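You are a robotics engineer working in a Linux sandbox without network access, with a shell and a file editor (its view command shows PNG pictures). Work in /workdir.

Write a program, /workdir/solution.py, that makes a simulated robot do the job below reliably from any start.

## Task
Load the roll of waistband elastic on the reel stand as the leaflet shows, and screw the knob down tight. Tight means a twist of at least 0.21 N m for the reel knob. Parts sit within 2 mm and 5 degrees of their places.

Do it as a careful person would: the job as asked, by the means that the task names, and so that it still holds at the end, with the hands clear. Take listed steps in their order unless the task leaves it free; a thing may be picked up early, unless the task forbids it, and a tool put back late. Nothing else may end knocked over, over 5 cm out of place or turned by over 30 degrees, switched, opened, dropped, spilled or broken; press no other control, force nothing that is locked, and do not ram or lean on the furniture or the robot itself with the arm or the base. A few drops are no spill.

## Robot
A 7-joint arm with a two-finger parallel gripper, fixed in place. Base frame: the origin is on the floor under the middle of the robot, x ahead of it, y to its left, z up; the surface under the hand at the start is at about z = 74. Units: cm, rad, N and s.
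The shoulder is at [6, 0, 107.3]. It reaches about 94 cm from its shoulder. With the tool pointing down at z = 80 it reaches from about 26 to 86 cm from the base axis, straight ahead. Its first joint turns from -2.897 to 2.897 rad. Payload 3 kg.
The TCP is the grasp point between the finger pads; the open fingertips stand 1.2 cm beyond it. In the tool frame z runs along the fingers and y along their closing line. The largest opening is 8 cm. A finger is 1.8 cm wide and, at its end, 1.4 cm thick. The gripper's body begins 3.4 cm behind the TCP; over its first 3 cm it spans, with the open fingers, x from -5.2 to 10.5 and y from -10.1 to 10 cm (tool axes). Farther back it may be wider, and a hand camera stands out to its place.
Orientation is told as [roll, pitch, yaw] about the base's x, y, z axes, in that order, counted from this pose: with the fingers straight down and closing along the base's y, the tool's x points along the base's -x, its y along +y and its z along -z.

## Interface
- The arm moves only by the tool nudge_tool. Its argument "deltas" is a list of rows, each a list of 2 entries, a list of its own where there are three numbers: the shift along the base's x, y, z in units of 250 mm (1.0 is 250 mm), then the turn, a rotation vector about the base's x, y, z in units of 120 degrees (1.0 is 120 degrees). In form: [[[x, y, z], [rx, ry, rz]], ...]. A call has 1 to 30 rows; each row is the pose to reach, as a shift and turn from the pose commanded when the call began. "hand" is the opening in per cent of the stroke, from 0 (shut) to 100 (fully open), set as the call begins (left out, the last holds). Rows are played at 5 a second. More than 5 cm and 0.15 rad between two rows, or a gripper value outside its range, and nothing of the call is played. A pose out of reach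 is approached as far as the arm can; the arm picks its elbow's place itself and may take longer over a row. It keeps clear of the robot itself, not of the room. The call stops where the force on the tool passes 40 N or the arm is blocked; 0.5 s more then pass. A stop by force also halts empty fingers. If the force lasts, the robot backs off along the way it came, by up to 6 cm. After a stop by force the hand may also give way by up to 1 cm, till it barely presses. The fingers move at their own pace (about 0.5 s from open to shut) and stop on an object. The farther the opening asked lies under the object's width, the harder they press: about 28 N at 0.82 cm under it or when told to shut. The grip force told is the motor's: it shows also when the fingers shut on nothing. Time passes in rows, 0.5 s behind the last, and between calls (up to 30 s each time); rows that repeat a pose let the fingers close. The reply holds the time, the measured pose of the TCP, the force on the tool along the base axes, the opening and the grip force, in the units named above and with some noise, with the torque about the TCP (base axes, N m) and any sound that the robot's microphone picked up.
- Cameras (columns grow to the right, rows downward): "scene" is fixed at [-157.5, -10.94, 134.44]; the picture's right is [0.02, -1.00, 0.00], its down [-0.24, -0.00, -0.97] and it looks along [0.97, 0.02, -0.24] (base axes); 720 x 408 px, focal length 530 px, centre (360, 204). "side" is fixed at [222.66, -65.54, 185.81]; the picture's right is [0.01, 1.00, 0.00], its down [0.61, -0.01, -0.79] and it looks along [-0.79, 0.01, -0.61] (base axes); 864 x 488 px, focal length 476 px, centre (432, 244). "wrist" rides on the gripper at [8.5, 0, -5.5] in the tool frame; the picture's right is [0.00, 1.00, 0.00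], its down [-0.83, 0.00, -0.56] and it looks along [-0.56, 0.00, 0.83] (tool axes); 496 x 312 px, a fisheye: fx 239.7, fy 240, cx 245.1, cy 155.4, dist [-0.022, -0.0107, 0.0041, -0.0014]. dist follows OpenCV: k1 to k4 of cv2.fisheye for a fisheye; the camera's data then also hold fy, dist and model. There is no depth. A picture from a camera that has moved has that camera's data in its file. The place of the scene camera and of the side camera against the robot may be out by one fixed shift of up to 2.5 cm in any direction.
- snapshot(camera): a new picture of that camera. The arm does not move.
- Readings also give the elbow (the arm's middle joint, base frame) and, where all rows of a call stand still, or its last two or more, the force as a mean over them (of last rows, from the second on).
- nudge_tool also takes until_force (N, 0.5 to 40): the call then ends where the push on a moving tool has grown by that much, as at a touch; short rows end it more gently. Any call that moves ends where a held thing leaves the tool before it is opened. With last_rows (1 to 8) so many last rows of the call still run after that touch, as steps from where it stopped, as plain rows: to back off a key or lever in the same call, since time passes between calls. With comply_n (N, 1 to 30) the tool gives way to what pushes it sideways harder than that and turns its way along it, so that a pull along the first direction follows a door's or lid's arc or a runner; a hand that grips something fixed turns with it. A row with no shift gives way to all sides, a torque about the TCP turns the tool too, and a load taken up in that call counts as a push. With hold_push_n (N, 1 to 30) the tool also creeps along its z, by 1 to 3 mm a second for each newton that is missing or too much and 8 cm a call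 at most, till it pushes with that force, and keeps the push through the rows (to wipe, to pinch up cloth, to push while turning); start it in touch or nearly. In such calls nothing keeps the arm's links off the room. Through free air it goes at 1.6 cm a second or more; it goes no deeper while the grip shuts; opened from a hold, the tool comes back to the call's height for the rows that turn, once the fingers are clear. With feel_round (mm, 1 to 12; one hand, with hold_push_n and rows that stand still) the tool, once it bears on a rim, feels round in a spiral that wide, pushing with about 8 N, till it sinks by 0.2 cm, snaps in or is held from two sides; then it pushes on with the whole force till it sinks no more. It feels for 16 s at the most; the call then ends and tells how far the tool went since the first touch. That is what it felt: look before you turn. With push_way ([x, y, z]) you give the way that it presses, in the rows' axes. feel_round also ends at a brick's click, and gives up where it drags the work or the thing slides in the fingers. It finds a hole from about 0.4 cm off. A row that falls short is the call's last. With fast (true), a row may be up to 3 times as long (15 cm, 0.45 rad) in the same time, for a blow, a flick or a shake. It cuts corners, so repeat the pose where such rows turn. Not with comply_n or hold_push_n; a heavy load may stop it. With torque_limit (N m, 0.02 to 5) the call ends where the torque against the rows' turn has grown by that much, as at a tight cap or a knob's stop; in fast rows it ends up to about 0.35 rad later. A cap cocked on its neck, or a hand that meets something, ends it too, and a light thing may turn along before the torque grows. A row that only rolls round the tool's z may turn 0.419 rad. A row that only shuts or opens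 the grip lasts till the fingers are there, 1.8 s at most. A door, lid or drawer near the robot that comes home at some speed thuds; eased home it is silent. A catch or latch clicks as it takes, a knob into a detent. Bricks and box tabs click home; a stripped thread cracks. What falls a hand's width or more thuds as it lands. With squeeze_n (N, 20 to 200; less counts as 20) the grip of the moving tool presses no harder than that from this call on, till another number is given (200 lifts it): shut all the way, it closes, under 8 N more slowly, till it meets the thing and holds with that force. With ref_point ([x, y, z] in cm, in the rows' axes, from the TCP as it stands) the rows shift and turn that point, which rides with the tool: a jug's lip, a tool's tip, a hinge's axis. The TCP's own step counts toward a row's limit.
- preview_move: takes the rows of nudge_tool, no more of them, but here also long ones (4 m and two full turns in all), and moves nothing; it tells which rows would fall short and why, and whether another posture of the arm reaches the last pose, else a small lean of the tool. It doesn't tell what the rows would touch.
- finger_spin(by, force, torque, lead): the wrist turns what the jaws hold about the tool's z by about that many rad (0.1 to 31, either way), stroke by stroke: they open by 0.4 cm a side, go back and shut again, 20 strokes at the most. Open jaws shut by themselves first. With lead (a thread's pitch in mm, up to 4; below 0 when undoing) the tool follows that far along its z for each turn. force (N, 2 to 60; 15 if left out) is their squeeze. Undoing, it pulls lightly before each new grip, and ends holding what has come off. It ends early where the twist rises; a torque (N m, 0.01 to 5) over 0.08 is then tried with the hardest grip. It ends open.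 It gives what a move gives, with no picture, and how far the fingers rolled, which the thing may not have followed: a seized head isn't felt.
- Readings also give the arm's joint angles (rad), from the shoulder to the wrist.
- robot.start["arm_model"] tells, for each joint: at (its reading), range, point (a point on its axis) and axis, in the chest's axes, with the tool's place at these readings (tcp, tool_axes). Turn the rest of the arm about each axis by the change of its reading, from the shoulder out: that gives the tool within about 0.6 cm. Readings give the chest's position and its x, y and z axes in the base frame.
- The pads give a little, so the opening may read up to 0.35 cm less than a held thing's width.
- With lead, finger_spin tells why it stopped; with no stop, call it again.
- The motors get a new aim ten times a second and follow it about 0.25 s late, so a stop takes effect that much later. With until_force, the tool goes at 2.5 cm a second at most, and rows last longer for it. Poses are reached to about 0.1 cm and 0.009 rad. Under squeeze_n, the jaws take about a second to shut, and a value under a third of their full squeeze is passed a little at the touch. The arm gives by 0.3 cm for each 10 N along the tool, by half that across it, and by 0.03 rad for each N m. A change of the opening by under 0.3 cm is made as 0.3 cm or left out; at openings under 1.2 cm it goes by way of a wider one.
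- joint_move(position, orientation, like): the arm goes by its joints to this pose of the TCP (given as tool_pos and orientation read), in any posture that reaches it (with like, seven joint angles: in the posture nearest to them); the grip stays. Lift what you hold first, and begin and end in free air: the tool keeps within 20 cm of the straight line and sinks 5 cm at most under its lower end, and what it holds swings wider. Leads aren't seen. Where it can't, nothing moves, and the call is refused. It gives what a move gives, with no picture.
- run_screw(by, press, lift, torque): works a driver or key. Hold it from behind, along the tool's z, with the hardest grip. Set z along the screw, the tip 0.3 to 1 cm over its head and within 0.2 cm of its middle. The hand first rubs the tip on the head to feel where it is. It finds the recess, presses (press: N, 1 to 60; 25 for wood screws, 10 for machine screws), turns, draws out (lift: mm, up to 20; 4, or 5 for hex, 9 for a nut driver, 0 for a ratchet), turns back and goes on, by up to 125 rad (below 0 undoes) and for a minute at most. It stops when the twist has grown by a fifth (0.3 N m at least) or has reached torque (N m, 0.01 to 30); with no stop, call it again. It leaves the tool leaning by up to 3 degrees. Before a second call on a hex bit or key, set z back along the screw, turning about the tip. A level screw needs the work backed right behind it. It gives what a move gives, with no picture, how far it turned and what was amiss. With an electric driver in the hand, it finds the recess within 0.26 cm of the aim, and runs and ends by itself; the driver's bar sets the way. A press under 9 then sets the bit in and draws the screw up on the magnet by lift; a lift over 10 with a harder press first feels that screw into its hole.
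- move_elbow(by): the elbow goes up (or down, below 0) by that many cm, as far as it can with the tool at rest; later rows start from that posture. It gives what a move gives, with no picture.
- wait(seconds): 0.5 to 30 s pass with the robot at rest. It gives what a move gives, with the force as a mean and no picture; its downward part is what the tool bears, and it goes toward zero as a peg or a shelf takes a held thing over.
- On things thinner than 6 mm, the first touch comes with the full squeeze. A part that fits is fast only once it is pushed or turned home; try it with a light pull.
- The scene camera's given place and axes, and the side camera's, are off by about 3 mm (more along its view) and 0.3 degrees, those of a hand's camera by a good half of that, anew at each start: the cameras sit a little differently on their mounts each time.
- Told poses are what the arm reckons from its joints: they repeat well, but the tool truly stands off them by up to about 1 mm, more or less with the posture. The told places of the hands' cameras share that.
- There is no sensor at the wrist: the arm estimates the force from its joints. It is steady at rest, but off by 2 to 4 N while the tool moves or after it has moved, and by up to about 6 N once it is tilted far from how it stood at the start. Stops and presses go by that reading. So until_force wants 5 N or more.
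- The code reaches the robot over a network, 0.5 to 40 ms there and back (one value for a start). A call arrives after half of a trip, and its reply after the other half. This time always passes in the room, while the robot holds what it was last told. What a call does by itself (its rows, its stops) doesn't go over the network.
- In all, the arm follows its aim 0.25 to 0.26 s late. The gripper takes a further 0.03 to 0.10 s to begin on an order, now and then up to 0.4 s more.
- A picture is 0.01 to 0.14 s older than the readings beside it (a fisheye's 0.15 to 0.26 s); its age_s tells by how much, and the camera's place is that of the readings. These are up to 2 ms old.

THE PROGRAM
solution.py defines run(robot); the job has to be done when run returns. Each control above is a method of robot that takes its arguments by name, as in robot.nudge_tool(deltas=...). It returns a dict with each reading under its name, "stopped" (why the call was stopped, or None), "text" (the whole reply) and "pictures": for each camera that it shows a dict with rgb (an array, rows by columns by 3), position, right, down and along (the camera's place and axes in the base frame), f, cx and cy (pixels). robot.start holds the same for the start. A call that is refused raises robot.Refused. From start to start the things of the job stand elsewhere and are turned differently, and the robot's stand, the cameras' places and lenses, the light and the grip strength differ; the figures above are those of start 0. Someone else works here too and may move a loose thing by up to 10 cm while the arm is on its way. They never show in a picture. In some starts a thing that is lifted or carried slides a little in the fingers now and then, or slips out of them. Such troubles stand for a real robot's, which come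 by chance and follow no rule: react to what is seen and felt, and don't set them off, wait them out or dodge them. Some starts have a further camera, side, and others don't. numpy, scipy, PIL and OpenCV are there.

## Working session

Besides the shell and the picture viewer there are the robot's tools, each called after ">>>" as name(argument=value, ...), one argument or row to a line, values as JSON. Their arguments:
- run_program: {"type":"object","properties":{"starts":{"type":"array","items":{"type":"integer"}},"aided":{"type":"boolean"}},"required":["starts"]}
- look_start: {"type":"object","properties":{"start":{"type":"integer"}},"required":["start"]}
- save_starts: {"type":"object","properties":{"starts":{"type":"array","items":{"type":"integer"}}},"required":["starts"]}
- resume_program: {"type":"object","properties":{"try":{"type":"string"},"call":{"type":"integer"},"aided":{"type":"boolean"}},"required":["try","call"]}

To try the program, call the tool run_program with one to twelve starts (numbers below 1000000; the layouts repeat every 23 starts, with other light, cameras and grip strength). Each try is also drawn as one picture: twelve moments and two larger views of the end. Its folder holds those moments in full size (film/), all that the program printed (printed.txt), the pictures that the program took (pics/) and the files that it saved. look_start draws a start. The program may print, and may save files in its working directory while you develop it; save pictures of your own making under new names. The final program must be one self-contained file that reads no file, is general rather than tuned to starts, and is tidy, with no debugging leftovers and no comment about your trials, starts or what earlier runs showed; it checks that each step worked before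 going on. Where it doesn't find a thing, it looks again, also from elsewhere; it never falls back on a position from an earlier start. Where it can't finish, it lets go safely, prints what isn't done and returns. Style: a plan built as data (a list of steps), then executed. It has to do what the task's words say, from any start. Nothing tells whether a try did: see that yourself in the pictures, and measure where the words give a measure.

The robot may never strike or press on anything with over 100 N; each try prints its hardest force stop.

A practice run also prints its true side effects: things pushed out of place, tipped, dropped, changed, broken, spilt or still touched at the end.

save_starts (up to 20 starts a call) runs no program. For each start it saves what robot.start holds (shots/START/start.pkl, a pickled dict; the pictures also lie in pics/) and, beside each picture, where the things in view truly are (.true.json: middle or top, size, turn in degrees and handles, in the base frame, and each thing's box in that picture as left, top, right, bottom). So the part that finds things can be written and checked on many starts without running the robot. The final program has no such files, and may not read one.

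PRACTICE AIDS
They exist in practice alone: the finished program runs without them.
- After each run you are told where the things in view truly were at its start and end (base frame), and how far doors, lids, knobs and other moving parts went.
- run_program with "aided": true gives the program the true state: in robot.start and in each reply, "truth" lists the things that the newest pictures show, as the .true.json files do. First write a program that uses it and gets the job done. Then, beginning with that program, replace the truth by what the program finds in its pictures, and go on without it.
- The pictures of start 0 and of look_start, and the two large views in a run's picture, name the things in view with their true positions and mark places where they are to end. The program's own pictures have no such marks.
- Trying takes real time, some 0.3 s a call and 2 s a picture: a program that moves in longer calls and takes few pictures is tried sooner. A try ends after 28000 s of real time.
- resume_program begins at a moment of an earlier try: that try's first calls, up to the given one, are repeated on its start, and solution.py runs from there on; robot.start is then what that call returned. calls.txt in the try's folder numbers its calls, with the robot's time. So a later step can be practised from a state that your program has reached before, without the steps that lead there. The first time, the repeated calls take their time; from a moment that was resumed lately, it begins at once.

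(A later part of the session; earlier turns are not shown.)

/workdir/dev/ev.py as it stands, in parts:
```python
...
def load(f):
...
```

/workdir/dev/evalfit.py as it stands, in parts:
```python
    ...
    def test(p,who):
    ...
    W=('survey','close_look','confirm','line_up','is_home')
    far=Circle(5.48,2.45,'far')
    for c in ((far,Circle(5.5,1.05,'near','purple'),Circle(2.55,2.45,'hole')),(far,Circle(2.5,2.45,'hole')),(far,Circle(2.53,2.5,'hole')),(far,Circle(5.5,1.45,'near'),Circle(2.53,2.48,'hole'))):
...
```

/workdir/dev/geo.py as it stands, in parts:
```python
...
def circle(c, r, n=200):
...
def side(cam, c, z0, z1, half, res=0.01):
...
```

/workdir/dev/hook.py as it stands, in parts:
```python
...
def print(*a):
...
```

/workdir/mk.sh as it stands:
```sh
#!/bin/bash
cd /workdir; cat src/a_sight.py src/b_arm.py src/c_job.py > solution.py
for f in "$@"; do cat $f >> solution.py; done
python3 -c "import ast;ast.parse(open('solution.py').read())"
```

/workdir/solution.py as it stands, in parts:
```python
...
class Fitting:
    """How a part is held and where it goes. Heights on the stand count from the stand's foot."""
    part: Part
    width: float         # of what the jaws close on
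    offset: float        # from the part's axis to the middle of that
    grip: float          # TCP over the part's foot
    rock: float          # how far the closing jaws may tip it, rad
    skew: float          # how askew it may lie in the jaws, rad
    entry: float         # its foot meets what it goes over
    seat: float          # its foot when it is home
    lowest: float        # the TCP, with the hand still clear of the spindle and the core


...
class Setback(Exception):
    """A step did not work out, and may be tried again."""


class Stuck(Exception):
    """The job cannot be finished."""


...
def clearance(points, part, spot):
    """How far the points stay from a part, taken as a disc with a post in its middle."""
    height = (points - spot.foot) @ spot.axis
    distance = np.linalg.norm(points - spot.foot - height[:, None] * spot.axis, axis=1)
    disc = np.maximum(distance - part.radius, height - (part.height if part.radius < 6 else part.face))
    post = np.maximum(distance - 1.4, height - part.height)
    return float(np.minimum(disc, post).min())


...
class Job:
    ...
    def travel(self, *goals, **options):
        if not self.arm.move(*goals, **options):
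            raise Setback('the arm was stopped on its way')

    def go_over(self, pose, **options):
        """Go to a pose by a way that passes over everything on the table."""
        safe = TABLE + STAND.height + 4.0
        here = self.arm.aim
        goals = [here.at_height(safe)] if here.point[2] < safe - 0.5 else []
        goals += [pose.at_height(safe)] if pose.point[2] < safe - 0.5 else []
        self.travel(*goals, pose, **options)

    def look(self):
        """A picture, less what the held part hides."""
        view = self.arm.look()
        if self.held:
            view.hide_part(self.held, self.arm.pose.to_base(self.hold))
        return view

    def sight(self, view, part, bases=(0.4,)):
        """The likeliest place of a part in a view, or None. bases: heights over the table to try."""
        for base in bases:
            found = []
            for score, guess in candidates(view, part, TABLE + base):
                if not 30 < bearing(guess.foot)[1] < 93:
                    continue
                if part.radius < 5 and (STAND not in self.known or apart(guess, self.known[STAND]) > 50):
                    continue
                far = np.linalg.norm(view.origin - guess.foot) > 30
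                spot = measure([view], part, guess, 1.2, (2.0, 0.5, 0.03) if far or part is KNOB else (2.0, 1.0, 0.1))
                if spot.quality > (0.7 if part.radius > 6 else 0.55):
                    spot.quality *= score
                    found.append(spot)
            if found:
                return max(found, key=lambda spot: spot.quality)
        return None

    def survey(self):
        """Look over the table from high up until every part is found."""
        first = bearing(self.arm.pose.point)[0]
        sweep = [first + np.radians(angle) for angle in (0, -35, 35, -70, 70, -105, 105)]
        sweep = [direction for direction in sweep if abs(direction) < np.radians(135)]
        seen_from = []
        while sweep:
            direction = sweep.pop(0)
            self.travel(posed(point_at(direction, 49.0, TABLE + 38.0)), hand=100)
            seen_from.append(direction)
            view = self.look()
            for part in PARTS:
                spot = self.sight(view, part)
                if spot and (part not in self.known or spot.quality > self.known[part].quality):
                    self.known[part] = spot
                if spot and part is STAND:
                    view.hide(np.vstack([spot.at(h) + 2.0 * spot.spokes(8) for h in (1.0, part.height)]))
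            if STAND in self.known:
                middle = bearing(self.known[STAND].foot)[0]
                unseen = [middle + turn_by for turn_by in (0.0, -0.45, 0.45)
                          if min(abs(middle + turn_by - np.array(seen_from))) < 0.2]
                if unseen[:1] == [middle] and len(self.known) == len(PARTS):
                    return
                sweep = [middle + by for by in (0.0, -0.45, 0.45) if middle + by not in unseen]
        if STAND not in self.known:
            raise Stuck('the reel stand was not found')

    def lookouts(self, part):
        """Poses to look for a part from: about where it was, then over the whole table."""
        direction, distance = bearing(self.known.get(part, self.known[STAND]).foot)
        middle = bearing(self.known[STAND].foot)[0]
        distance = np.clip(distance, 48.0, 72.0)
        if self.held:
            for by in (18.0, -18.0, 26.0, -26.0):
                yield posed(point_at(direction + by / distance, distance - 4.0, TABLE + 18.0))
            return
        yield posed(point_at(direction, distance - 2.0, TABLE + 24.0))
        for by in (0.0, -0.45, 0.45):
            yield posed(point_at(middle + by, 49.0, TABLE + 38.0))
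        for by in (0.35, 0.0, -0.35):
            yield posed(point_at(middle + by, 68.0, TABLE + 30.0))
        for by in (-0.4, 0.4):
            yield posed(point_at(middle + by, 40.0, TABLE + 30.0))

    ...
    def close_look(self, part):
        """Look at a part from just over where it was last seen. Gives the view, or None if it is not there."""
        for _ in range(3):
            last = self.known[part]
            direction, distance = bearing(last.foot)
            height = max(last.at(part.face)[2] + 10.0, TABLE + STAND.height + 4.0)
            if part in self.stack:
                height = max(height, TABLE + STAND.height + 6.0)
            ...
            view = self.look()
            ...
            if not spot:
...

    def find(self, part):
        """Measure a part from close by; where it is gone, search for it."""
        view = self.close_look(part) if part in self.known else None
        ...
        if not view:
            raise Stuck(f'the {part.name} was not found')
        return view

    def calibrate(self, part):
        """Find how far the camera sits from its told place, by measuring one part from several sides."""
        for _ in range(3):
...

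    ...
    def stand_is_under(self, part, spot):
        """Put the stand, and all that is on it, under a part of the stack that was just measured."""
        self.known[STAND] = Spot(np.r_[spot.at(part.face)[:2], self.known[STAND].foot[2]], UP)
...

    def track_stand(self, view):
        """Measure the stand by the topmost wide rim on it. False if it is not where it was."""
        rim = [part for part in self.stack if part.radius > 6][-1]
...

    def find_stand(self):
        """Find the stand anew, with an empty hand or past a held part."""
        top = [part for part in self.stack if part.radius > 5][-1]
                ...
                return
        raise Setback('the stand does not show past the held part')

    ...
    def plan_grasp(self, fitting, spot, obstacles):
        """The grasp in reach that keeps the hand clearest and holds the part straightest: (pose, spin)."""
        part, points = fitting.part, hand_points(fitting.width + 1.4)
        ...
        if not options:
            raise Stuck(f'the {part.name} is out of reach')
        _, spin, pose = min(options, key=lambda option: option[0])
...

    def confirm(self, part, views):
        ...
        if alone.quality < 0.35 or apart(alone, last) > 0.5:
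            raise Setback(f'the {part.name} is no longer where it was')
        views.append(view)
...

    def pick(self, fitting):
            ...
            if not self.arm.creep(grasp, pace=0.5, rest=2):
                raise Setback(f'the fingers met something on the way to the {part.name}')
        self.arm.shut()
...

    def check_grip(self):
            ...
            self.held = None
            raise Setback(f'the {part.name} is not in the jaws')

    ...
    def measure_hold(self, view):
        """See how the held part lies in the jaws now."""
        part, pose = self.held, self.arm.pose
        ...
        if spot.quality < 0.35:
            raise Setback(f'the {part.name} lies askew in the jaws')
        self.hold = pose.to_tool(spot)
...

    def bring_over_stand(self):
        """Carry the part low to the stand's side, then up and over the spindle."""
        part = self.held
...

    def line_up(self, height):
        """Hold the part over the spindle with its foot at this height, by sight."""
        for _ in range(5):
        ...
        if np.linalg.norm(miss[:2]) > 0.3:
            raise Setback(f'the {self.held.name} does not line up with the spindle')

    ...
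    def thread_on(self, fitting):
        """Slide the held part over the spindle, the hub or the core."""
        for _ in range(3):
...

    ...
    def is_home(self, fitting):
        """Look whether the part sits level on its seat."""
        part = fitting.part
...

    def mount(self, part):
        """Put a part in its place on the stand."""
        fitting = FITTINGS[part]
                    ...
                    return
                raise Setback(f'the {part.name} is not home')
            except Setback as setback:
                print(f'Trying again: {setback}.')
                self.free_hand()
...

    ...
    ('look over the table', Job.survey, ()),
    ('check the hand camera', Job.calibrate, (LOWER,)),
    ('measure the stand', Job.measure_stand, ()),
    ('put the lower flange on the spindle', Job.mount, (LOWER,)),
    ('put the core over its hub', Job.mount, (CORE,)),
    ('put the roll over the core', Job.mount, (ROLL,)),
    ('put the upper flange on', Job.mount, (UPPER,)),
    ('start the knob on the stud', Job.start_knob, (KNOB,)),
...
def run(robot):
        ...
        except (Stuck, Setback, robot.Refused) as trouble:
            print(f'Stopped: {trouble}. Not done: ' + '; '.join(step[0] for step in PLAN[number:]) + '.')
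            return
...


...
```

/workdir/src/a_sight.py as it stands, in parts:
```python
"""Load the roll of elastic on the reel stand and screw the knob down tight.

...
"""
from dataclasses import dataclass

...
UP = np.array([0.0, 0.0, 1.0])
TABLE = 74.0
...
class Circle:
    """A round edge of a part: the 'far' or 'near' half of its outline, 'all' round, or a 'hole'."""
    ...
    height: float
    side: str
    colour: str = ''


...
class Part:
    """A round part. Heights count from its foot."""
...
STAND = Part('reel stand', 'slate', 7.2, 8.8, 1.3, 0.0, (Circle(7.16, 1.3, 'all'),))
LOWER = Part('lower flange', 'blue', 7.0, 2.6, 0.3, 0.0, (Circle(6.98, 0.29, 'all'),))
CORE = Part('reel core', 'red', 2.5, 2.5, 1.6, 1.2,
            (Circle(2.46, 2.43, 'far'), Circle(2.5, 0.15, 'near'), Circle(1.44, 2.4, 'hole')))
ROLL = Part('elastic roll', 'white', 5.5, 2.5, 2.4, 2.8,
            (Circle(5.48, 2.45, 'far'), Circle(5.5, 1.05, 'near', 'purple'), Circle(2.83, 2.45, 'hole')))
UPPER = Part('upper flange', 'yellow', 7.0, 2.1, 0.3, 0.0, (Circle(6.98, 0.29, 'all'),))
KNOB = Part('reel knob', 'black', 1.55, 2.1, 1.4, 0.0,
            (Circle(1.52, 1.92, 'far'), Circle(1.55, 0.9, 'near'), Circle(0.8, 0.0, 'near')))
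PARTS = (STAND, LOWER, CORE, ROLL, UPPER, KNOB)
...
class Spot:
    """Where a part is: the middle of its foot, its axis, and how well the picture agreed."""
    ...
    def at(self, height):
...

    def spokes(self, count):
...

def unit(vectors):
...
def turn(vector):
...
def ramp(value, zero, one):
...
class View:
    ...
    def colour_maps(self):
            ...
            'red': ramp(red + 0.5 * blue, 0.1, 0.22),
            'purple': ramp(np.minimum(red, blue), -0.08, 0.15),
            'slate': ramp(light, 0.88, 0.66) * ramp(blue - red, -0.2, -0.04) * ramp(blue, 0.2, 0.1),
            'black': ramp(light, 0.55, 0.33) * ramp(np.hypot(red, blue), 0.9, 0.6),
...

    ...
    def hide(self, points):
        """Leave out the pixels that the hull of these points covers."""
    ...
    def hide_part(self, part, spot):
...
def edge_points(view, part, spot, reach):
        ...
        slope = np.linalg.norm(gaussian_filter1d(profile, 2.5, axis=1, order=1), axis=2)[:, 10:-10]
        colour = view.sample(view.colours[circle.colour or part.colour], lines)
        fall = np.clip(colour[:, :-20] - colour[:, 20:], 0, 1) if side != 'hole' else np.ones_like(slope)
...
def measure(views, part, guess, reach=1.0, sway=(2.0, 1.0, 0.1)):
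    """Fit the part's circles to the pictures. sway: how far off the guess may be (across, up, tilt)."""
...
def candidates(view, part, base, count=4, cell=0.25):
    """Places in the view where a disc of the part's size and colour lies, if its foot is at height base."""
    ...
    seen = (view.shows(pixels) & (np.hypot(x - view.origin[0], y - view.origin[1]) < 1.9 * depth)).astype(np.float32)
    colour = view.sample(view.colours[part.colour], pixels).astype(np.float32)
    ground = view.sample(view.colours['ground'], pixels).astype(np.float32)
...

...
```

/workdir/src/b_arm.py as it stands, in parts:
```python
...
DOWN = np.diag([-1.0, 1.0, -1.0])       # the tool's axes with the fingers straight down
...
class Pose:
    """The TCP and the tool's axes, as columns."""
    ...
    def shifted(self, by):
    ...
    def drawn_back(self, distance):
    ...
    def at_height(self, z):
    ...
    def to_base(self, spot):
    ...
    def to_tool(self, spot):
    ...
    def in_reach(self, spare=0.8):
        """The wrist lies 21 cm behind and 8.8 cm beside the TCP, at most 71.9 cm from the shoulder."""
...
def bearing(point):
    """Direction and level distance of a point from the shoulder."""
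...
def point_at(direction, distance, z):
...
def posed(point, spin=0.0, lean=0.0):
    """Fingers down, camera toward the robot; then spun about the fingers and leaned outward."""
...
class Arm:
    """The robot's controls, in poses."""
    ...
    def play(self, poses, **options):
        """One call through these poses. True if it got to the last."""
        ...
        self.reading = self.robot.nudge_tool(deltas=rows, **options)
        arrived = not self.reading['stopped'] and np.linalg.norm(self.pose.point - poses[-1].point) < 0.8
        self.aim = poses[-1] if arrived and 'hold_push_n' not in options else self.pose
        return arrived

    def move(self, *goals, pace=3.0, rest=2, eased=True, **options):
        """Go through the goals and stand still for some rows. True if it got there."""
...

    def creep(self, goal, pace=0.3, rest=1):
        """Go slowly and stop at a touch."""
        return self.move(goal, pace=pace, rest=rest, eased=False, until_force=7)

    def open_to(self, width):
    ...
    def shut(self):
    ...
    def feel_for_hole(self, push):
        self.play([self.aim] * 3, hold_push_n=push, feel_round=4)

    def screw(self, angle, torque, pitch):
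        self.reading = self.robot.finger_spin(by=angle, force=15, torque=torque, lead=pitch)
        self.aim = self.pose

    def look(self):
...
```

```bash
cd /workdir && grep -n -i "spin\|twist\|rolled" runs/00[678]_start20/printed.txt | cut -c1-620 | head -14; tail -8 runs/007_start20/calls.txt | cut -c1-200; grep -h "feel_for_hole" runs/010_start4*/log.txt | cut -c1-160
```

```text
runs/006_start20/printed.txt:109:spin -> [60.34, -24.05, 84.28] [0.0, -0.002, -2.7] F [0.3, -0.9, 1.4] M [0.23, 0.2, -0.04] gap 4.77 0.1 stop None t 165.1 {'fingers rolled': 17.977, 'strokes': 7}
runs/006_start20/printed.txt:124:fingers rolled: 17.977
runs/006_start20/printed.txt:136:    spindle board [49.0, 4.5, 36.0] yaw -90.0 tilt 0 [34.5, 37.5]
runs/007_start20/printed.txt:75:spin -> [60.44, -24.05, 84.26] [0.0, 0.005, -2.696] F [0.2, 0.4, -0.2] M [0.07, 0.16, -0.05] gap 4.77 0.0 stop None t 173.9 {'fingers rolled': 17.977, 'strokes': 7}
runs/007_start20/printed.txt:91:fingers rolled: 17.977
runs/007_start20/printed.txt:93:spin -> [60.35, -24.12, 84.0] [0.007, -0.01, -2.703] F [-1.5, 0.5, 1.0] M [0.16, -0.04, 0.16] gap 4.77 0.0 stop None t 235.0 {'fingers rolled': 15.708, 'strokes': 6}
runs/007_start20/printed.txt:109:fingers rolled: 15.708
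runs/007_start20/printed.txt:111:spin -> [60.4, -24.05, 83.88] [-0.002, 0.003, 0.328] F [-1.0, 0.8, 1.2] M [-0.09, 0.04, -0.11] gap 4.77 0.0 stop the twist at the wrist rose to the torque asked for t 269.0 {'fingers rolled': 4.084, 'strokes': 4}
runs/007_start20/printed.txt:127:fingers rolled: 4.084
runs/007_start20/printed.txt:129:stopped: the twist at the wrist rose to the torque asked for
103 173.9 s finger_spin
104 173.9 s snapshot
105 235.0 s finger_spin
106 235.0 s snapshot
107 269.0 s finger_spin
108 269.1 s snapshot
109 270.4 s nudge_tool
110 270.4 s snapshot
163.1 feel_for_hole<thread_on<mount 3 {'hold_push_n': 8, 'feel_round': 4} [22.16, 61.43, 80.97] [0.047, 0.052, -0.337] F [-0.1, -1.3, 8.9] Mz 0.02 gap 3.06  {'t
234.1 feel_for_hole<start_knob<<module> 3 {'hold_push_n': 5, 'feel_round': 4} [23.66, 65.09, 84.54] [0.0, -0.005, 1.302] F [-0.1, 0.2, 1.9] Mz 0.13 gap 3.06 STO
157.6 feel_for_hole<thread_on<mount 3 {'hold_push_n': 8, 'feel_round': 4} [59.96, -23.58, 80.45] [0.281, -0.014, -1.955] F [-0.7, -0.3, 8.6] Mz 0.01 gap 3.22  {
234.5 feel_for_hole<start_knob<<module> 3 {'hold_push_n': 5, 'feel_round': 4} [63.85, -25.17, 84.37] [-0.007, -0.003, -0.485] F [-0.5, -7.7, 8.2] Mz 0.01 gap 3.
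```

```bash
cd /workdir && grep -h "TRUE.*leaflet\|TRUE.*card\|TRUE.*guide" runs/010_start4*/log.txt | head -3; python3 - <<'E'
import pickle
d=pickle.load(open('/workdir/runs/010_start48/snap_001.pkl','rb'))
for t in d['truth']:
    if 60<t['centre'][2]<110: print(t['name'],t['centre'],t['size'],t['yaw'],t['foot_top_z'])
E
python3 - <<'E'
s=open('/workdir/src/a_sight.py').read()
s=s.replace("""    side: str
    colour: str = ''
""","""    side: str
""")
s=s.replace("""            (Circle(2.46, 2.43, 'far'), Circle(2.5, 0.15, 'near'), Circle(1.44, 2.4, 'hole')))
ROLL = Part('elastic roll', 'white', 5.5, 2.5, 2.4, 2.8,
            (Circle(5.48, 2.45, 'far'), Circle(5.5, 1.05, 'near', 'purple'), Circle(2.83, 2.45, 'hole')))""",
"""            (Circle(2.45, 2.43, 'far'), Circle(2.49, 0.12, 'near'), Circle(1.44, 2.39, 'hole')))
ROLL = Part('elastic roll', 'white', 5.5, 2.5, 2.4, 2.8, (Circle(5.47, 2.38, 'far'), Circle(2.53, 2.5, 'hole')))""")
s=s.replace("Circle(1.55, 0.9, 'near'), Circle(0.8, 0.0, 'near')","Circle(1.52, 0.9, 'near'), Circle(0.85, 0.0, 'near')")
s=s.replace("            'purple': ramp(np.minimum(red, blue), -0.08, 0.15),\n","")
s=s.replace("view.colours[circle.colour or part.colour]","view.colours[part.colour]")
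open('/workdir/src/a_sight.py','w').write(s)
s=open('/workdir/dev/evalfit.py').read()
s=s[:s.index("    far=Circle(5.48")]+"""    for p in (ROLL,CORE,KNOB): print(p.name); test(p,W)
"""
open('/workdir/dev/evalfit.py','w').write(s)
E
python3 dev/evalfit.py
```

```text
      TRUE leaflet [24.5, 94.5, 87.3] tilt 0 yaw 0.0 [74.0, 100.5] 
      TRUE leaflet [94.5, -24.5, 87.3] tilt 0 yaw -90.0 [74.0, 100.5] 
reel stand [63.9, -25.1, 78.4] [14.4, 14.4, 8.8] -94.0 [74.0, 82.8]
lower flange [59.5, -4.5, 76.1] [14.0, 14.0, 2.6] -90.0 [74.8, 77.4]
reel core [58.5, -41.0, 76.0] [5.0, 5.0, 2.5] -90.0 [74.8, 77.3]
elastic roll [73.0, -54.1, 75.9] [11.1, 11.1, 2.5] 166.0 [73.8, 78.0]
upper flange [75.5, -4.5, 75.8] [14.0, 14.0, 2.1] -90.0 [74.8, 76.9]
reel knob [60.4, -48.5, 75.8] [3.2, 3.2, 2.1] 8.0 [74.8, 76.9]
flange board [67.5, -4.5, 74.4] [17.0, 31.0, 0.8] -90.0 [74.0, 74.8]
{'010_start46': array([-0.13348823, -0.02253364, -0.02717216]), '010_start48': array([ 0.09398413,  0.04634136, -0.09529428]), '010_start59': array([ 0.04576136,  0.10832597, -0.02742773]), '010_start61': array([ 0.02553596, -0.05537459,  0.03622341])}
elastic roll
  survey     n 6 xy 0.32 z +0.03±0.08 tilt 0.4 q 0.98 min 0.95
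  close_look n 3 xy 0.07 z +0.04±0.03 tilt 0.5 q 0.98 min 0.95
  confirm    n 4 xy 0.04 z +0.02±0.02 tilt 0.3 q 0.87 min 0.85
  line_up    n 4 xy 0.07 z +0.01±0.01 tilt 0.7 q 0.86 min 0.84
  is_home    n 3 xy 0.06 z +0.05±0.04 tilt 0.3 q 0.94 min 0.91
reel core
  survey     n 8 xy 0.26 z -0.31±0.11 tilt 0.7 q 0.99 min 0.95
  close_look n 8 xy 0.06 z +0.06±0.08 tilt 1.0 q 0.93 min 0.88
  confirm    n16 xy 0.04 z +0.01±0.03 tilt 0.4 q 0.95 min 0.86
  line_up    n18 xy 0.05 z +0.00±0.02 tilt 0.4 q 0.98 min 0.94
  is_home    n 7 xy 0.07 z +0.13±0.04 tilt 0.3 q 0.90 min 0.86
reel knob
  survey     n 8 xy 0.24 z -0.32±0.04 tilt 0.4 q 0.99 min 0.93
  close_look n 3 xy 0.04 z +0.01±0.03 tilt 0.0 q 0.94 min 0.82
  confirm    n 6 xy 0.69 z +0.29±0.37 tilt 0.1 q 0.65 min 0.42
  line_up    n 8 xy 0.06 z +0.05±0.03 tilt 0.1 q 0.86 min 0.67
```

```bash
cd /workdir && cp src/c_job.py dev/c_job_v1.py && python3 - <<'E'
s=open('/workdir/src/b_arm.py').read()
s=s.replace('''        arrived = not self.reading['stopped'] and np.linalg.norm(self.pose.point - poses[-1].point) < 0.8
        self.aim = poses[-1] if arrived and 'hold_push_n' not in options else self.pose
        return arrived
''','''        shift = np.linalg.norm(self.pose.point - poses[-1].point)
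        twist = Rotation.from_matrix(self.pose.axes.T @ poses[-1].axes).magnitude()
        stopped = bool(self.reading['stopped'])
        self.aim = self.pose if stopped or shift > 0.2 or twist > 0.014 else poses[-1]
        return not stopped and shift < 1.2
''')
s=s.replace('''    def creep(self, goal, pace=0.3, rest=1):
        """Go slowly and stop at a touch."""
        return self.move(goal, pace=pace, rest=rest, eased=False, until_force=7)
''','''    def creep(self, goal, pace=0.3, rest=1, force=7):
        """Go slowly and stop at a touch. True if there was none."""
        return self.move(goal, pace=pace, rest=rest, eased=False, until_force=force)
''')
s=s.replace('''        self.play([self.aim] * 3, hold_push_n=push, feel_round=4)
''','''        """Push lightly and feel round for the hole. True if the held part has found it."""
        self.play([self.aim] * 3, hold_push_n=push, feel_round=4)
        self.aim = self.pose
        return 'sank' in (self.reading['stopped'] or '')
''')
s=s.replace('''        self.reading = self.robot.finger_spin(by=angle, force=15, torque=torque, lead=pitch)
        self.aim = self.pose
''','''        """Turn what is between the jaws, stroke by stroke. True if the twist rose to the torque."""
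        self.reading = self.robot.finger_spin(by=angle, force=15, torque=torque, lead=float(np.sign(angle) * pitch))
        self.aim = self.pose
        return 'torque asked' in (self.reading['stopped'] or '')
''')
open('/workdir/src/b_arm.py','w').write(s)
E
cat > src/c_job.py <<'E'


# ---------------------------------------------------------------- the job

@dataclass(frozen=True)
class Fitting:
    """How a part is held and where it goes. Heights on the stand count from the stand's foot."""
    width: float         # of what the jaws close on
    offset: float        # from the part's axis to the middle of that
    grip: float          # TCP over the part's foot
    rock: float          # how far the closing jaws may tip it, rad
    skew: float          # how askew it should at most lie in the jaws, rad
    entry: float         # its foot meets what it goes over
    seat: float          # its foot when it is home
    lowest: float        # the TCP, with the hand still clear of the spindle and the core


FITTINGS = {
    LOWER: Fitting(width=2.8, offset=0.0, grip=2.4, rock=0.04, skew=0.2, entry=8.8, seat=3.0, lowest=5.7),
    CORE: Fitting(width=5.0, offset=0.0, grip=2.2, rock=0.12, skew=0.2, entry=5.6, seat=3.3, lowest=5.7),
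    ROLL: Fitting(width=3.1, offset=3.95, grip=2.6, rock=0.47, skew=0.2, entry=5.8, seat=3.3, lowest=7.2),
    UPPER: Fitting(width=2.8, offset=0.0, grip=2.0, rock=0.04, skew=0.2, entry=8.8, seat=5.8, lowest=5.7),
    KNOB: Fitting(width=3.15, offset=0.0, grip=1.8, rock=0.2, skew=0.03, entry=8.8, seat=7.9, lowest=5.7),
}
PITCH = 1.25             # of the stud, mm
TORQUE = 0.3             # asked of the knob, N m; it must come to at least 0.21
CLEAR = TABLE + STAND.height + 4.0       # at this height the fingers pass over everything on the table
ATTEMPTS = 8


class Setback(Exception):
    """A step did not work out, and may be tried again."""


class Stuck(Exception):
    """The job cannot be finished."""


def finger_points(opening):
    """Points on the two fingers, in the tool's axes."""
    return np.array([[x, side * (opening / 2 + y), z] for side in (-1, 1) for x in (-0.9, 0.0, 0.9)
                     for y, z in ((0.0, 1.2), (1.4, 1.2), (1.5, -0.6), (2.6, -3.2))])


PALM_POINTS = np.array([[x, y, -3.4] for x in np.linspace(-5.2, 10.5, 17) for y in np.linspace(-10.1, 10.1, 21)
                        if abs(x) < 5.3 or abs(y) < 6])


def clearance(points, part, spot):
    """How far the points stay from a part, taken as a disc with a post in its middle."""
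    height = (points - spot.foot) @ spot.axis
    distance = np.linalg.norm(points - spot.foot - height[:, None] * spot.axis, axis=1)
    disc = np.maximum(distance - part.radius, height - (part.height if part.radius < 6 else part.face))
    post = np.maximum(distance - 1.4, height - part.height)
    return float(np.minimum(disc, post).min())


def apart(one, other):
    return float(np.linalg.norm((one.foot - other.foot)[:2]))


class Job:
    """What is known of the table, and the skills that the plan's steps are made of."""

    def __init__(self, robot):
        self.arm = Arm(robot)
        self.known = {}          # where each part was last seen
        self.stack = [STAND]     # what sits on the spindle's axis, from the bottom up
        self.taken_at = {}       # the pose in which each part was taken off the table
        self.held = None         # the part in the jaws
        self.hold = None         # and where it lies in the tool's axes
        self.spin = 0.0          # of the hand about the fingers

    # ---- looking

    def travel(self, *goals, **options):
        if not self.arm.move(*goals, **options):
            raise Setback('the arm was stopped on its way')

    def go_over(self, pose, **options):
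        """Go to a pose by a way that passes over everything on the table."""
        goals = [end.at_height(CLEAR) for end in (self.arm.aim, pose) if end.point[2] < CLEAR - 0.5]
        self.travel(*goals, pose, **options)

    def look(self):
        """A picture, less what the held part hides."""
        view = self.arm.look()
        if self.held:
            view.hide_part(self.held, self.held_spot())
        return view

    def guesses(self, view, part):
        """Places where a part may lie by its colour: on the table, or on the stand and what is on it."""
        if part in self.stack:
            levels = [self.seat_of(part).foot[2] - TABLE]
        elif part in self.taken_at:
            levels = [0.4, FITTINGS[part].entry] + [self.seat_of(other).at(other.face)[2] - TABLE for other in self.stack]
        else:
            levels = [0.4]
        for level in levels:
            for score, guess in candidates(view, part, TABLE + level):
                from_stand = apart(guess, self.known[STAND]) if STAND in self.known else None
                if not 30 < bearing(guess.foot)[1] < 95:
                    continue
                if level != levels[0] and from_stand > STAND.radius + part.radius:
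                    continue
                if part.radius < 5 and (from_stand is None or from_stand > 50):
                    continue
                yield score, guess

    def sight(self, view, part):
        """The likeliest place of a part in a view, or None."""
        found = []
        for score, guess in self.guesses(view, part):
            near = np.linalg.norm(view.origin - guess.foot) < 30
            spot = measure([view], part, guess, 1.2, (2.0, 1.0, 0.1) if near and part is not KNOB else (2.0, 0.5, 0.02))
            if spot.quality > 0.7:
                spot.quality *= score
                found.append(spot)
        return max(found, key=lambda spot: spot.quality, default=None)

    def look_over(self, direction):
        """Note the parts that show from high up in this direction."""
        self.travel(posed(point_at(direction, 49.0, TABLE + 38.0)), hand=100)
        view = self.look()
        for part in PARTS:
            spot = self.sight(view, part)
            if spot and (part not in self.known or spot.quality > self.known[part].quality):
                self.known[part] = spot
            if spot and part is STAND:
                view.hide(np.vstack([spot.at(height) + 2.0 * spot.spokes(8) for height in (1.0, STAND.height)]))

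    def survey(self):
        """Turn until the stand shows, then look about it for the other parts."""
        first = bearing(self.arm.pose.point)[0]
        for direction in first + np.array([0.0, -0.6, 0.6, -1.2, 1.2, -1.8, 1.8]):
            if STAND not in self.known and abs(direction) < 2.4:
                self.look_over(direction)
        if STAND not in self.known:
            raise Stuck('the reel stand was not found')
        for direction in bearing(self.known[STAND].foot)[0] + np.array([0.0, -0.45, 0.45]):
            if len(self.known) < len(PARTS):
                self.look_over(direction)

    def lookouts(self, part):
        """Poses to look for a part from: about where it was, then over the whole table."""
        direction, distance = bearing(self.known.get(part, self.known[STAND]).foot)
        middle = bearing(self.known[STAND].foot)[0]
        distance = np.clip(distance, 48.0, 72.0)
        if self.held:
            for by in (18.0, -18.0, 26.0, -26.0):
                yield posed(point_at(direction + by / distance, distance - 4.0, TABLE + 18.0))
            return
        yield posed(point_at(direction, distance - 2.0, TABLE + 24.0))
        for distance, height, turns in ((49.0, 38.0, (0.0, -0.45, 0.45)), (68.0, 30.0, (0.35, 0.0, -0.35)),
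                                        (40.0, 30.0, (-0.4, 0.4))):
            for by in turns:
                yield posed(point_at(middle + by, distance, TABLE + height))

    def close_look(self, part):
        """Look at a part from just over where it was last seen. Gives the view, or None if it is not there."""
        for _ in range(3):
            last = self.known[part]
            direction, distance = bearing(last.foot)
            height = CLEAR + 2.0 * (apart(last, self.known[STAND]) < STAND.radius)
            self.go_over(posed(point_at(direction, min(distance, 79.0), height), self.spin), hand=100)
            view = self.look()
            spot = self.sight(view, part)
            if not spot:
                return None
            self.known[part] = spot
            if apart(spot, last) < 3.0:
                return view
        return None

    def find(self, part):
        """Measure a part from close by; where it is gone, search for it."""
        view = self.close_look(part) if part in self.known else None
        for pose in self.lookouts(part):
            if view:
                break
            self.go_over(pose, hand=100)
            spot = self.sight(self.look(), part)
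            if spot:
                self.known[part] = spot
                view = self.close_look(part)
        if not view:
            raise Stuck(f'the {part.name} was not found')
        return view

    def calibrate(self, part):
        """Find how far the camera sits from its told place, by measuring one part from several sides."""
        views = [self.find(part)]
        over = self.arm.aim.point
        for spin, lean in ((0.0, -0.4), (1.1, 0.0), (-1.1, 0.0)):
            self.travel(posed(over, spin, lean))
            views.append(self.look())
        spots = [measure([view], part, self.known[part]) for view in views]
        terms = np.vstack([np.c_[np.eye(3), -view.axes.T] for view in views] + [0.1 * np.eye(6)[3:]])
        feet = np.concatenate([spot.foot for spot in spots] + [np.zeros(3)])
        answer = np.linalg.lstsq(terms, feet, rcond=None)[0]
        if min(spot.quality for spot in spots) < 0.6 or np.abs(terms @ answer - feet).max() > 0.25:
            raise Setback('the pictures of the hand camera do not agree')
        self.arm.camera_error += answer[3:]

    # ---- the stand and what is on it

    def on_stand(self, height):
        return Spot(self.known[STAND].foot + height * UP, UP)

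    def seat_of(self, part):
        return self.on_stand(FITTINGS[part].seat if part in FITTINGS else 0.0)

    def stand_is_under(self, part, spot):
        """Put the stand, and all that is on it, under a part of the stack that was just measured."""
        self.known[STAND] = Spot(np.r_[spot.at(part.face)[:2], self.known[STAND].foot[2]], UP)
        for other in self.stack[1:]:
            self.known[other] = self.seat_of(other)

    def track_stand(self, view):
        """Measure the stand by the topmost wide rim on it. False if it is not where it was."""
        rim = [part for part in self.stack if part.radius > 6][-1]
        for part in self.stack[self.stack.index(rim) + 1:]:
            view.hide_part(part, self.seat_of(part))
        spot = measure([view], rim, self.seat_of(rim), 0.8, (1.0, 0.01, 0.002))
        if spot.quality < 0.5 or apart(spot, self.known[STAND]) > 1.0:
            return False
        self.stand_is_under(rim, spot)
        return True

    def find_stand(self):
        """Find the stand anew, with an empty hand or past a held part."""
        top = [part for part in self.stack if part.radius > 5][-1]
        if not self.held:
            self.spin = 0.0
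            self.find(top)
            self.stand_is_under(top, self.known[top])
            return
        for pose in self.lookouts(top):
            self.carry(pose)
            spot = self.sight(self.look(), top)
            if spot:
                self.stand_is_under(top, spot)
                return
        raise Setback('the stand does not show past the held part')

    def measure_stand(self):
        self.spin = 0.0
        self.find(STAND)

    # ---- picking up

    def obstacles(self, part, view):
        """What lies about a part: the stack, and the loose parts near it, also as this view shows them."""
        found = [(other, self.seat_of(other)) for other in self.stack]
        for other in PARTS:
            if other is not part and other not in self.stack and other in self.known:
                if apart(self.known[other], self.known[part]) < other.radius + 18.0:
                    found += [(other, spot) for spot in (self.known[other], self.sight(view, other)) if spot]
        return found

    def plan_grasp(self, part, obstacles):
        """The grasp in reach that keeps the hand clearest and holds the part straightest: (pose, spin)."""
        fitting, spot = FITTINGS[part], self.known[part]
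        fingers = finger_points(fitting.width + 1.4)
        floor = part.face if part.radius > 6 else 0.0
        tilt = turn(np.cross(UP, spot.axis))
        wanted = -np.pi / 2 if fitting.offset else 0.0
        options = []
        for spin in np.radians(np.arange(-105, 106, 15)):
            wall = np.copysign(fitting.offset, spin) * (tilt @ posed(spot.foot, spin).axes[:, 1])
            for lean in np.radians(np.arange(0, 27)):
                axes = tilt @ posed(spot.foot, spin, lean).axes
                sunk = -(fingers @ axes.T @ spot.axis).min()
                pose = Pose(spot.at(max(fitting.grip, floor + sunk + 0.15)) + wall, axes)
                if pose.in_reach():
                    break
            skew, rock = np.abs(np.arcsin(spot.axis @ axes[:, :2]))
            if not pose.in_reach() or rock > fitting.rock:
                continue
            palm = pose.point + PALM_POINTS @ axes.T
            hand = np.vstack([pose.point + fingers @ axes.T, palm])
            room = min([clearance(hand, *other) for other in obstacles] + [palm[:, 2].min() - TABLE - 0.8])
            cost = 4 * max(0.8 - room, 0) + 0.2 * abs(spin - wanted) + 2 * lean + 1.5 * (skew > fitting.skew)
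            options.append((cost, spin, pose))
        if not options:
            raise Stuck(f'the {part.name} is out of reach')
        _, spin, pose = min(options, key=lambda option: option[0])
        return pose, spin

    def confirm(self, part, views):
        """Take one more picture of a part on the way to it. Gives how far all of them move its grip."""
        view, last = self.look(), self.known[part]
        alone = measure([view], part, last, 0.4, (0.3, 0.1, 0.02))
        if alone.quality < 0.35 or apart(alone, last) > 0.5:
            raise Setback(f'the {part.name} is no longer where it was')
        views.append(view)
        self.known[part] = measure(views, part, last, 0.2, (1.0, 0.5, 0.01 if part is KNOB else 0.1))
        return self.known[part].at(FITTINGS[part].grip) - last.at(FITTINGS[part].grip)

    def pick(self, part, view):
        """Take the part that was just measured in this view."""
        fitting, views = FITTINGS[part], [view]
        grasp, self.spin = self.plan_grasp(part, self.obstacles(part, view))
        self.travel(Pose(self.arm.aim.point, grasp.axes), grasp.drawn_back(4.5), hand=(fitting.width + 1.4) / 8 * 100)
        for least in (0.0, 0.15):
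            change = self.confirm(part, views)
            grasp = grasp.shifted(change)
            if np.linalg.norm(change) >= least and not self.arm.creep(grasp, pace=0.5, rest=2):
                raise Setback(f'the fingers met something on the way to the {part.name}')
        self.arm.shut()
        if apart(self.known[part], self.known[STAND]) > STAND.radius + part.radius or part not in self.taken_at:
            self.taken_at[part] = grasp
        lying = self.arm.pose.to_tool(self.known[part])
        axis = unit(lying.axis * [1, 0, 1])
        middle = lying.at(fitting.grip) * [1, 0, 1] + [0, np.sign(lying.foot[1]) * fitting.offset, 0]
        self.held, self.hold = part, Spot(middle - fitting.grip * axis, axis)
        self.check_grip()

    def held_spot(self):
        return self.arm.pose.to_base(self.hold)

    def check_grip(self):
        part = self.held
        if abs(self.arm.gap - FITTINGS[part].width) > 0.6:
            self.known[part], self.held = Spot(np.r_[self.held_spot().foot[:2], TABLE], UP), None
            raise Setback(f'the {part.name} is not in the jaws')

    # ---- carrying and putting on

    def carry(self, *goals):
        arrived = self.arm.move(*goals, pace=2.0)
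        self.check_grip()
        if not arrived:
            raise Setback('the arm was stopped on its way')

    def holding_at(self, height):
        """The pose that holds the part upright on the spindle's axis, with its foot at this height."""
        foot = self.on_stand(height).foot
        axes = posed(foot, self.spin).axes
        lean = np.cross(axes @ self.hold.axis, UP)
        axes = turn(unit(lean) * np.arcsin(np.linalg.norm(lean))) @ axes
        pose = Pose(foot - axes @ self.hold.foot, axes)
        if not pose.in_reach(spare=0.0):
            raise Stuck('the spindle is out of reach')
        return pose

    def lifted_to(self, z):
        """The pose straight over this one at which the held part's lowest edge is at least this high."""
        spot = self.held_spot()
        edge = (spot.foot + self.held.radius * spot.spokes(24))[:, 2].min()
        return self.arm.aim.shifted(max(z - edge, 0.0) * UP)

    def bring_over_stand(self):
        """Carry the part low to the stand's side, then up and over the spindle."""
        away = (self.held_spot().foot - self.known[STAND].foot) * [1, 1, 0]
        spare = np.linalg.norm(away) - self.held.radius - STAND.radius - 1.5
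        goals = [self.lifted_to(TABLE + STAND.height + 1.0)]
        if spare > 1.5:
            low = self.lifted_to(TABLE + 5.0)
            goals = [low] + [pose.shifted(-spare * unit(away)) for pose in (low, goals[0])]
        self.carry(*goals, self.holding_at(STAND.height + 1.0))

    def measure_hold(self, view):
        """See how the held part lies in the jaws now."""
        part = self.held
        sway = (0.03, 0.3, 0.003) if part is KNOB else (0.5, 0.5, 0.1)
        spot = max((measure([view], part, self.held_spot(), reach, sway) for reach in (0.3, 1.0)),
                   key=lambda spot: spot.quality)
        if spot.quality < 0.35:
            raise Setback(f'the {part.name} lies askew in the jaws')
        self.hold = self.arm.pose.to_tool(spot)
        view.hide_part(part, spot)

    def line_up(self, height):
        """Hold the part over the spindle with its foot at this height, by sight."""
        for leeway in (0.08, 0.08, 0.1, 0.12, 0.15, 0.2, 0.3):
            view = self.arm.look()
            self.measure_hold(view)
            if not self.track_stand(view):
                self.carry(self.lifted_to(TABLE + STAND.height + 2.0))
                self.find_stand()
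                self.carry(self.holding_at(STAND.height + 1.0))
                continue
            spot, goal = self.held_spot(), self.holding_at(height)
            miss = self.on_stand(height).foot - spot.foot
            across, there = np.linalg.norm(miss[:2]), abs(miss[2]) < 0.25
            if there and across < leeway and spot.axis[2] > np.cos(0.04):
                return
            if there:
                goal = goal.shifted(0.5 * (self.arm.aim.point - self.arm.pose.point))
            level = [goal.at_height(max(self.arm.aim.point[2], goal.point[2]))] if across > 0.3 else []
            self.carry(*level, goal)
        raise Setback(f'the {self.held.name} does not line up with the spindle')

    def foot_height(self):
        return self.held_spot().foot[2] - self.known[STAND].foot[2]

    def lower(self):
        """Let the part down toward its seat, as far as it goes and the hand has room. True without a touch."""
        fitting = FITTINGS[self.held]
        drop = min(self.foot_height() - fitting.seat - 0.05,
                   self.arm.pose.point[2] - self.known[STAND].foot[2] - fitting.lowest)
        arrived = drop < 0.1 or self.arm.creep(self.arm.aim.shifted(-drop * UP))
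        self.check_grip()
        return arrived

    def thread_on(self):
        """Slide the held part over the spindle, the hub or the core."""
        entry = FITTINGS[self.held].entry
        for _ in range(3):
            self.line_up(entry + 0.5)
            if not self.lower() and self.foot_height() > entry - 0.7:
                self.arm.feel_for_hole(8)
                self.arm.move(self.arm.aim.shifted(0.4 * UP), rest=0)
                self.check_grip()
            self.measure_hold(self.arm.look())
            if self.foot_height() < entry - 0.6:
                return
            self.carry(self.lifted_to(TABLE + entry + 1.0))
        raise Setback(f'the {self.held.name} does not go on')

    def let_go(self):
        width = self.arm.gap + (0.45 if FITTINGS[self.held].offset else 1.2)
        self.known[self.held], self.held = self.held_spot(), None
        self.arm.open_to(width)
        self.arm.move(self.arm.aim.at_height(max(self.arm.aim.point[2] + 3.0, CLEAR + 2.0)), pace=1.5, rest=0)

    def is_home(self, part):
        """Look whether the part sits level on its seat."""
        self.go_over(posed(self.known[STAND].foot, self.spin).at_height(CLEAR + 2.0), hand=100)
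        wide = part.radius > 5
        spot = measure([self.look()], part, self.seat_of(part), 0.6, (1.0, 0.5, 0.05 if wide else 0.01))
        miss = spot.foot - self.seat_of(part).foot
        return (spot.quality > 0.6 and np.linalg.norm(miss[:2]) < 0.5 and abs(miss[2]) < (0.2 if wide else 0.35)
                and spot.axis[2] > np.cos(0.06))

    def press_home(self, part):
        """Press a cocked ring down with the open fingertips, one of them on its high side."""
        axis, seat = self.known[part].axis, self.seat_of(part)
        spin = (np.arctan2(axis[1], axis[0]) - bearing(seat.foot)[0]) % np.pi - np.pi / 2
        goal = posed(seat.at(part.height + 1.25), spin)
        self.go_over(goal.at_height(CLEAR - 3.0), hand=100)
        self.arm.creep(goal, force=12)

    def mount(self, part):
        """Put a part in its place on the stand."""
        self.spin = -np.pi / 2 if FITTINGS[part].offset else 0.0
        view = self.find(part)
        centred = apart(self.known[part], self.known[STAND]) < 0.6
        if centred and FITTINGS[part].offset:
            self.press_home(part)
        elif not centred or self.known[part].foot[2] > self.seat_of(part).foot[2] + 0.3:
            self.pick(part, view)
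            self.bring_over_stand()
            self.thread_on()
            self.let_go()
        if not self.is_home(part):
            self.find_stand()
            raise Setback(f'the {part.name} is not home')
        self.stack.append(part)

    # ---- the knob

    def knob_height(self):
        """Look at the knob on the stud: how far it is over its seat, or None if it is not there."""
        view, seat = self.look(), self.seat_of(KNOB)
        if not self.track_stand(view):
            return None
        spot = max((measure([view], KNOB, self.on_stand(seat.foot[2] - TABLE + over), 0.3, (0.05, 0.5, 0.003))
                    for over in (0.0, 0.7)), key=lambda spot: spot.quality)
        return spot.foot[2] - seat.foot[2] if spot.quality > 0.5 else None

    def start_knob(self):
        """Set the knob on the stud and give it its first turn."""
        self.spin = 0.0
        self.pick(KNOB, self.find(KNOB))
        self.bring_over_stand()
        for _ in range(3):
            self.line_up(STAND.height + 0.5)
            self.lower()
            found = self.arm.feel_for_hole(5)
            self.check_grip()
            if found:
                break
            self.carry(self.lifted_to(TABLE + STAND.height + 0.8))
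        else:
            raise Setback('the knob does not find the stud')
        self.known[KNOB], self.held = self.held_spot(), None
        self.arm.screw(np.pi, TORQUE, PITCH)

    def fasten(self):
        """Screw the knob on until it is down on the flange and tight."""
        if KNOB in self.taken_at:
            self.go_over(posed(self.known[STAND].foot).at_height(CLEAR + 2.0), hand=100)
        if KNOB not in self.taken_at or self.knob_height() is None:
            self.start_knob()
        tight = False
        for _ in range(8):
            self.arm.open_to(FITTINGS[KNOB].width + 1.6)
            over = self.knob_height()
            if over is None:
                raise Setback('the knob is not on the stud')
            if tight and over < 0.25:
                self.stack.append(KNOB)
                return
            grip = self.seat_of(KNOB).at(max(over, 0.0) + FITTINGS[KNOB].grip)
            heading = self.arm.pose.axes[:, 1]
            axes = turn(np.arctan2(-heading[0], heading[1]) * UP) @ DOWN
            if not self.arm.creep(Pose(grip, axes), pace=0.5):
                raise Setback('the fingers met something at the knob')
            tight = self.arm.screw(31.0, TORQUE, PITCH)
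        raise Stuck('the knob does not come tight')

    # ---- ending

    def withdraw(self):
        """Take the hand clear, and check the loaded reel once more."""
        self.travel(self.arm.aim.at_height(CLEAR + 2.0))
        self.travel(posed(self.arm.aim.point), hand=100)
        over = self.knob_height()
        self.retire()
        if over is None or over > 0.3:
            raise Stuck('the knob is not down on the reel')

    def retire(self):
        direction, distance = bearing(self.arm.aim.point)
        self.arm.move(posed(point_at(direction, min(distance, 55.0), TABLE + 30.0)))

    def put_back(self):
        """Set the held part down where it was taken from."""
        place = self.taken_at[self.held]
        high = self.lifted_to(TABLE + STAND.height + 1.0)
        self.carry(high, place.at_height(max(high.point[2], CLEAR)), place.shifted(2.0 * UP))
        self.arm.creep(place)
        self.let_go()

    def free_hand(self):
        """After a setback: set down what is held, and draw the fingers back."""
        if self.held:
            with suppress(Setback):
                self.put_back()
                self.find_stand()
                return
        if self.held:
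            raise Stuck(f'the {self.held.name} could not be set down')
        self.arm.open_to(self.arm.gap + 0.5)
        if self.arm.aim.point[2] < CLEAR:
            self.arm.move(self.arm.aim.drawn_back(4.0), rest=0)

    def give_up(self):
        """Let go safely, and take the hand clear."""
        with suppress(Setback, Stuck):
            self.free_hand()
        if self.held:
            self.arm.creep(self.arm.aim.at_height(TABLE + 2.0))
            self.let_go()
        self.arm.move(self.arm.aim.at_height(max(self.arm.aim.point[2], CLEAR + 2.0)))
        self.retire()


@dataclass(frozen=True)
class Step:
    title: str
    action: object
    arguments: tuple = ()


PLAN = (
    Step('find the parts', Job.survey),
    Step('check the hand camera', Job.calibrate, (LOWER,)),
    Step('measure the stand', Job.measure_stand),
    Step('put the lower flange on the spindle', Job.mount, (LOWER,)),
    Step('put the core over its hub', Job.mount, (CORE,)),
    Step('put the roll over the core', Job.mount, (ROLL,)),
    Step('put the upper flange on', Job.mount, (UPPER,)),
    Step('screw the knob down tight', Job.fasten),
    Step('take the hand clear and check the reel', Job.withdraw),
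)


def carry_out(job, step):
    """Do a step, and do it again after a setback."""
    for _ in range(ATTEMPTS):
        try:
            return step.action(job, *step.arguments)
        except Setback as setback:
            print(f'Trying again: {setback}.')
            job.free_hand()
    raise Stuck('too many setbacks')


def run(robot):
    job = Job(robot)
    for number, step in enumerate(PLAN):
        try:
            carry_out(job, step)
        except (Stuck, robot.Refused) as trouble:
            print(f'Stopped: {trouble}. Not done: ' + '; '.join(left.title for left in PLAN[number:]) + '.')
            with suppress(robot.Refused):
                job.give_up()
            return
        print(f'Done: {step.title}.')
E
sed -i 's/^from dataclasses import dataclass/from contextlib import suppress\nfrom dataclasses import dataclass/' src/a_sight.py
./mk.sh dev/hook.py && python3 -m pyflakes solution.py 2>&1 | head
```

```text
python3.13: No module named pyflakes
```

```bash
cd /workdir && python3 - <<'E'
s=open('src/c_job.py').read()
s=s.replace('''def apart(one, other):''','''def seat_height(part):
    return FITTINGS[part].seat if part in FITTINGS else 0.0


def apart(one, other):''')
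s=s.replace('''            levels = [self.seat_of(part).foot[2] - TABLE]
        elif part in self.taken_at:
            levels = [0.4, FITTINGS[part].entry] + [self.seat_of(other).at(other.face)[2] - TABLE for other in self.stack]''','''            levels = [seat_height(part)]
        elif part in self.taken_at:
            levels = [0.4, FITTINGS[part].entry] + [seat_height(other) + other.face for other in self.stack]''')
s=s.replace("return self.on_stand(FITTINGS[part].seat if part in FITTINGS else 0.0)","return self.on_stand(seat_height(part))")
s=s.replace('''            self.go_over(posed(self.known[STAND].foot).at_height(CLEAR + 2.0), hand=100)
        if KNOB not in''','''            self.find_stand()
        if KNOB not in''')
s=s.replace('''        view, seat = self.look(), self.seat_of(KNOB)
        if not self.track_stand(view):
            return None
        spot = max((measure([view], KNOB, self.on_stand(seat.foot[2] - TABLE + over), 0.3, (0.05, 0.5, 0.003))
                    for over in (0.0, 0.7)), key=lambda spot: spot.quality)
        return spot.foot[2] - seat.foot[2] if spot.quality > 0.5 else None''','''        view = self.look()
        if not self.track_stand(view):
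            return None
        spot = max((measure([view], KNOB, self.on_stand(seat_height(KNOB) + over), 0.3, (0.05, 0.5, 0.003))
                    for over in (0.0, 0.7)), key=lambda spot: spot.quality)
        return spot.foot[2] - self.seat_of(KNOB).foot[2] if spot.quality > 0.5 else None''')
open('src/c_job.py','w').write(s)
E
./mk.sh dev/hook.py; cat > dev/sum.sh <<'E'
#!/bin/bash
# summary of logs: prints, stops, final clock
for d in "$@"; do echo "== $d"; awk '/^[0-9]+\.[0-9] /{t=$1} /^PRINT/{ if ($0 !~ /Done:/) print t, $0; else printf "%s ", t} /STOP/ && !/force on the tool changed/ && !/it sank/ {s=$0; sub(/.*STOP/,"",s); print "\n  ", $1, $2, "STOP", substr(s,1,70)} /Traceback|Error/{print}' $d/log.txt; echo; done
E
chmod +x dev/sum.sh
```

```text
(no output)
```

>>> run_program(
  starts=[59,5],
  aided=true,
)

```text
start 59: the program ran to its end; ended at 398 s after 155 calls; force stops 0; side effects: none; picture: runs/011_start59/film.png
truly, at the start (base frame, cm): reel stand middle [64.8, -40.4, 78.4], turned -168.0 degrees; lower flange middle [54.5, -19.5, 76.1], turned -90.0 degrees; reel core middle [53.8, -55.6, 76.0], turned -90.0 degrees; elastic roll middle [70.4, -61.1, 76.0], turned -58.0 degrees; upper flange middle [70.5, -19.5, 75.8], turned -90.0 degrees; reel knob middle [55.3, -63.7, 75.8], turned -53.0 degrees; elastic board middle [61.3, -59.2, 74.4], turned -90.0 degrees
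truly, at the end (base frame, cm): reel stand middle [63.9, -39.8, 78.4], turned -167.0 degrees; lower flange middle [63.9, -39.8, 78.3], turned -104.0 degrees; reel core middle [63.8, -39.7, 78.5], turned -77.0 degrees; elastic roll middle [63.8, -39.7, 78.5], turned -48.0 degrees; upper flange middle [63.9, -39.7, 80.8], turned -106.0 degrees; reel knob middle [63.9, -39.8, 82.9], turned -58.0 degrees; flange board middle [62.5, -19.5, 74.4], turned -90.0 degrees; elastic board middle [61.3, -59.2, 74.4], turned -90.0 degrees; leaflet middle [89.5, -39.5, 87.3], turned -90.0 degrees
Trying again: the lower flange is not in the jaws.
Trying again: the upper flange is not in the jaws.

start 5: the program ran to its end; ended at 356 s after 129 calls; force stops 0; side effects: none; picture: runs/011_start5/film.png
truly, at the start (base frame, cm): reel stand middle [63.7, -24.6, 78.4], turned -84.0 degrees; lower flange middle [50.4, -2.8, 76.1], turned -72.0 degrees; reel core middle [53.5, -41.0, 76.0], turned -90.0 degrees; elastic roll middle [69.5, -46.6, 76.0], turned -68.0 degrees; upper flange middle [70.5, -4.5, 75.8], turned -90.0 degrees; reel knob middle [53.5, -49.0, 75.8], turned -90.0 degrees; elastic board middle [61.0, -44.5, 74.4], turned -90.0 degrees
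truly, at the end (base frame, cm): reel stand middle [63.7, -24.6, 78.4], turned -86.0 degrees; lower flange middle [63.7, -24.6, 78.3], turned -92.0 degrees; reel core middle [63.7, -24.7, 78.5], turned -70.0 degrees; elastic roll middle [63.7, -24.6, 78.5], turned -56.0 degrees; upper flange middle [63.7, -24.6, 80.8], turned -111.0 degrees; reel knob middle [63.7, -24.6, 82.9], turned -105.0 degrees; flange board middle [62.5, -4.5, 74.4], turned -90.0 degrees; elastic board middle [61.0, -44.5, 74.4], turned -90.0 degrees; leaflet middle [89.5, -24.5, 87.3], turned -90.0 degrees
Trying again: the reel core is not in the jaws.
Stopped: the knob is not down on the reel. Not done: take the hand clear and check the reel.
```

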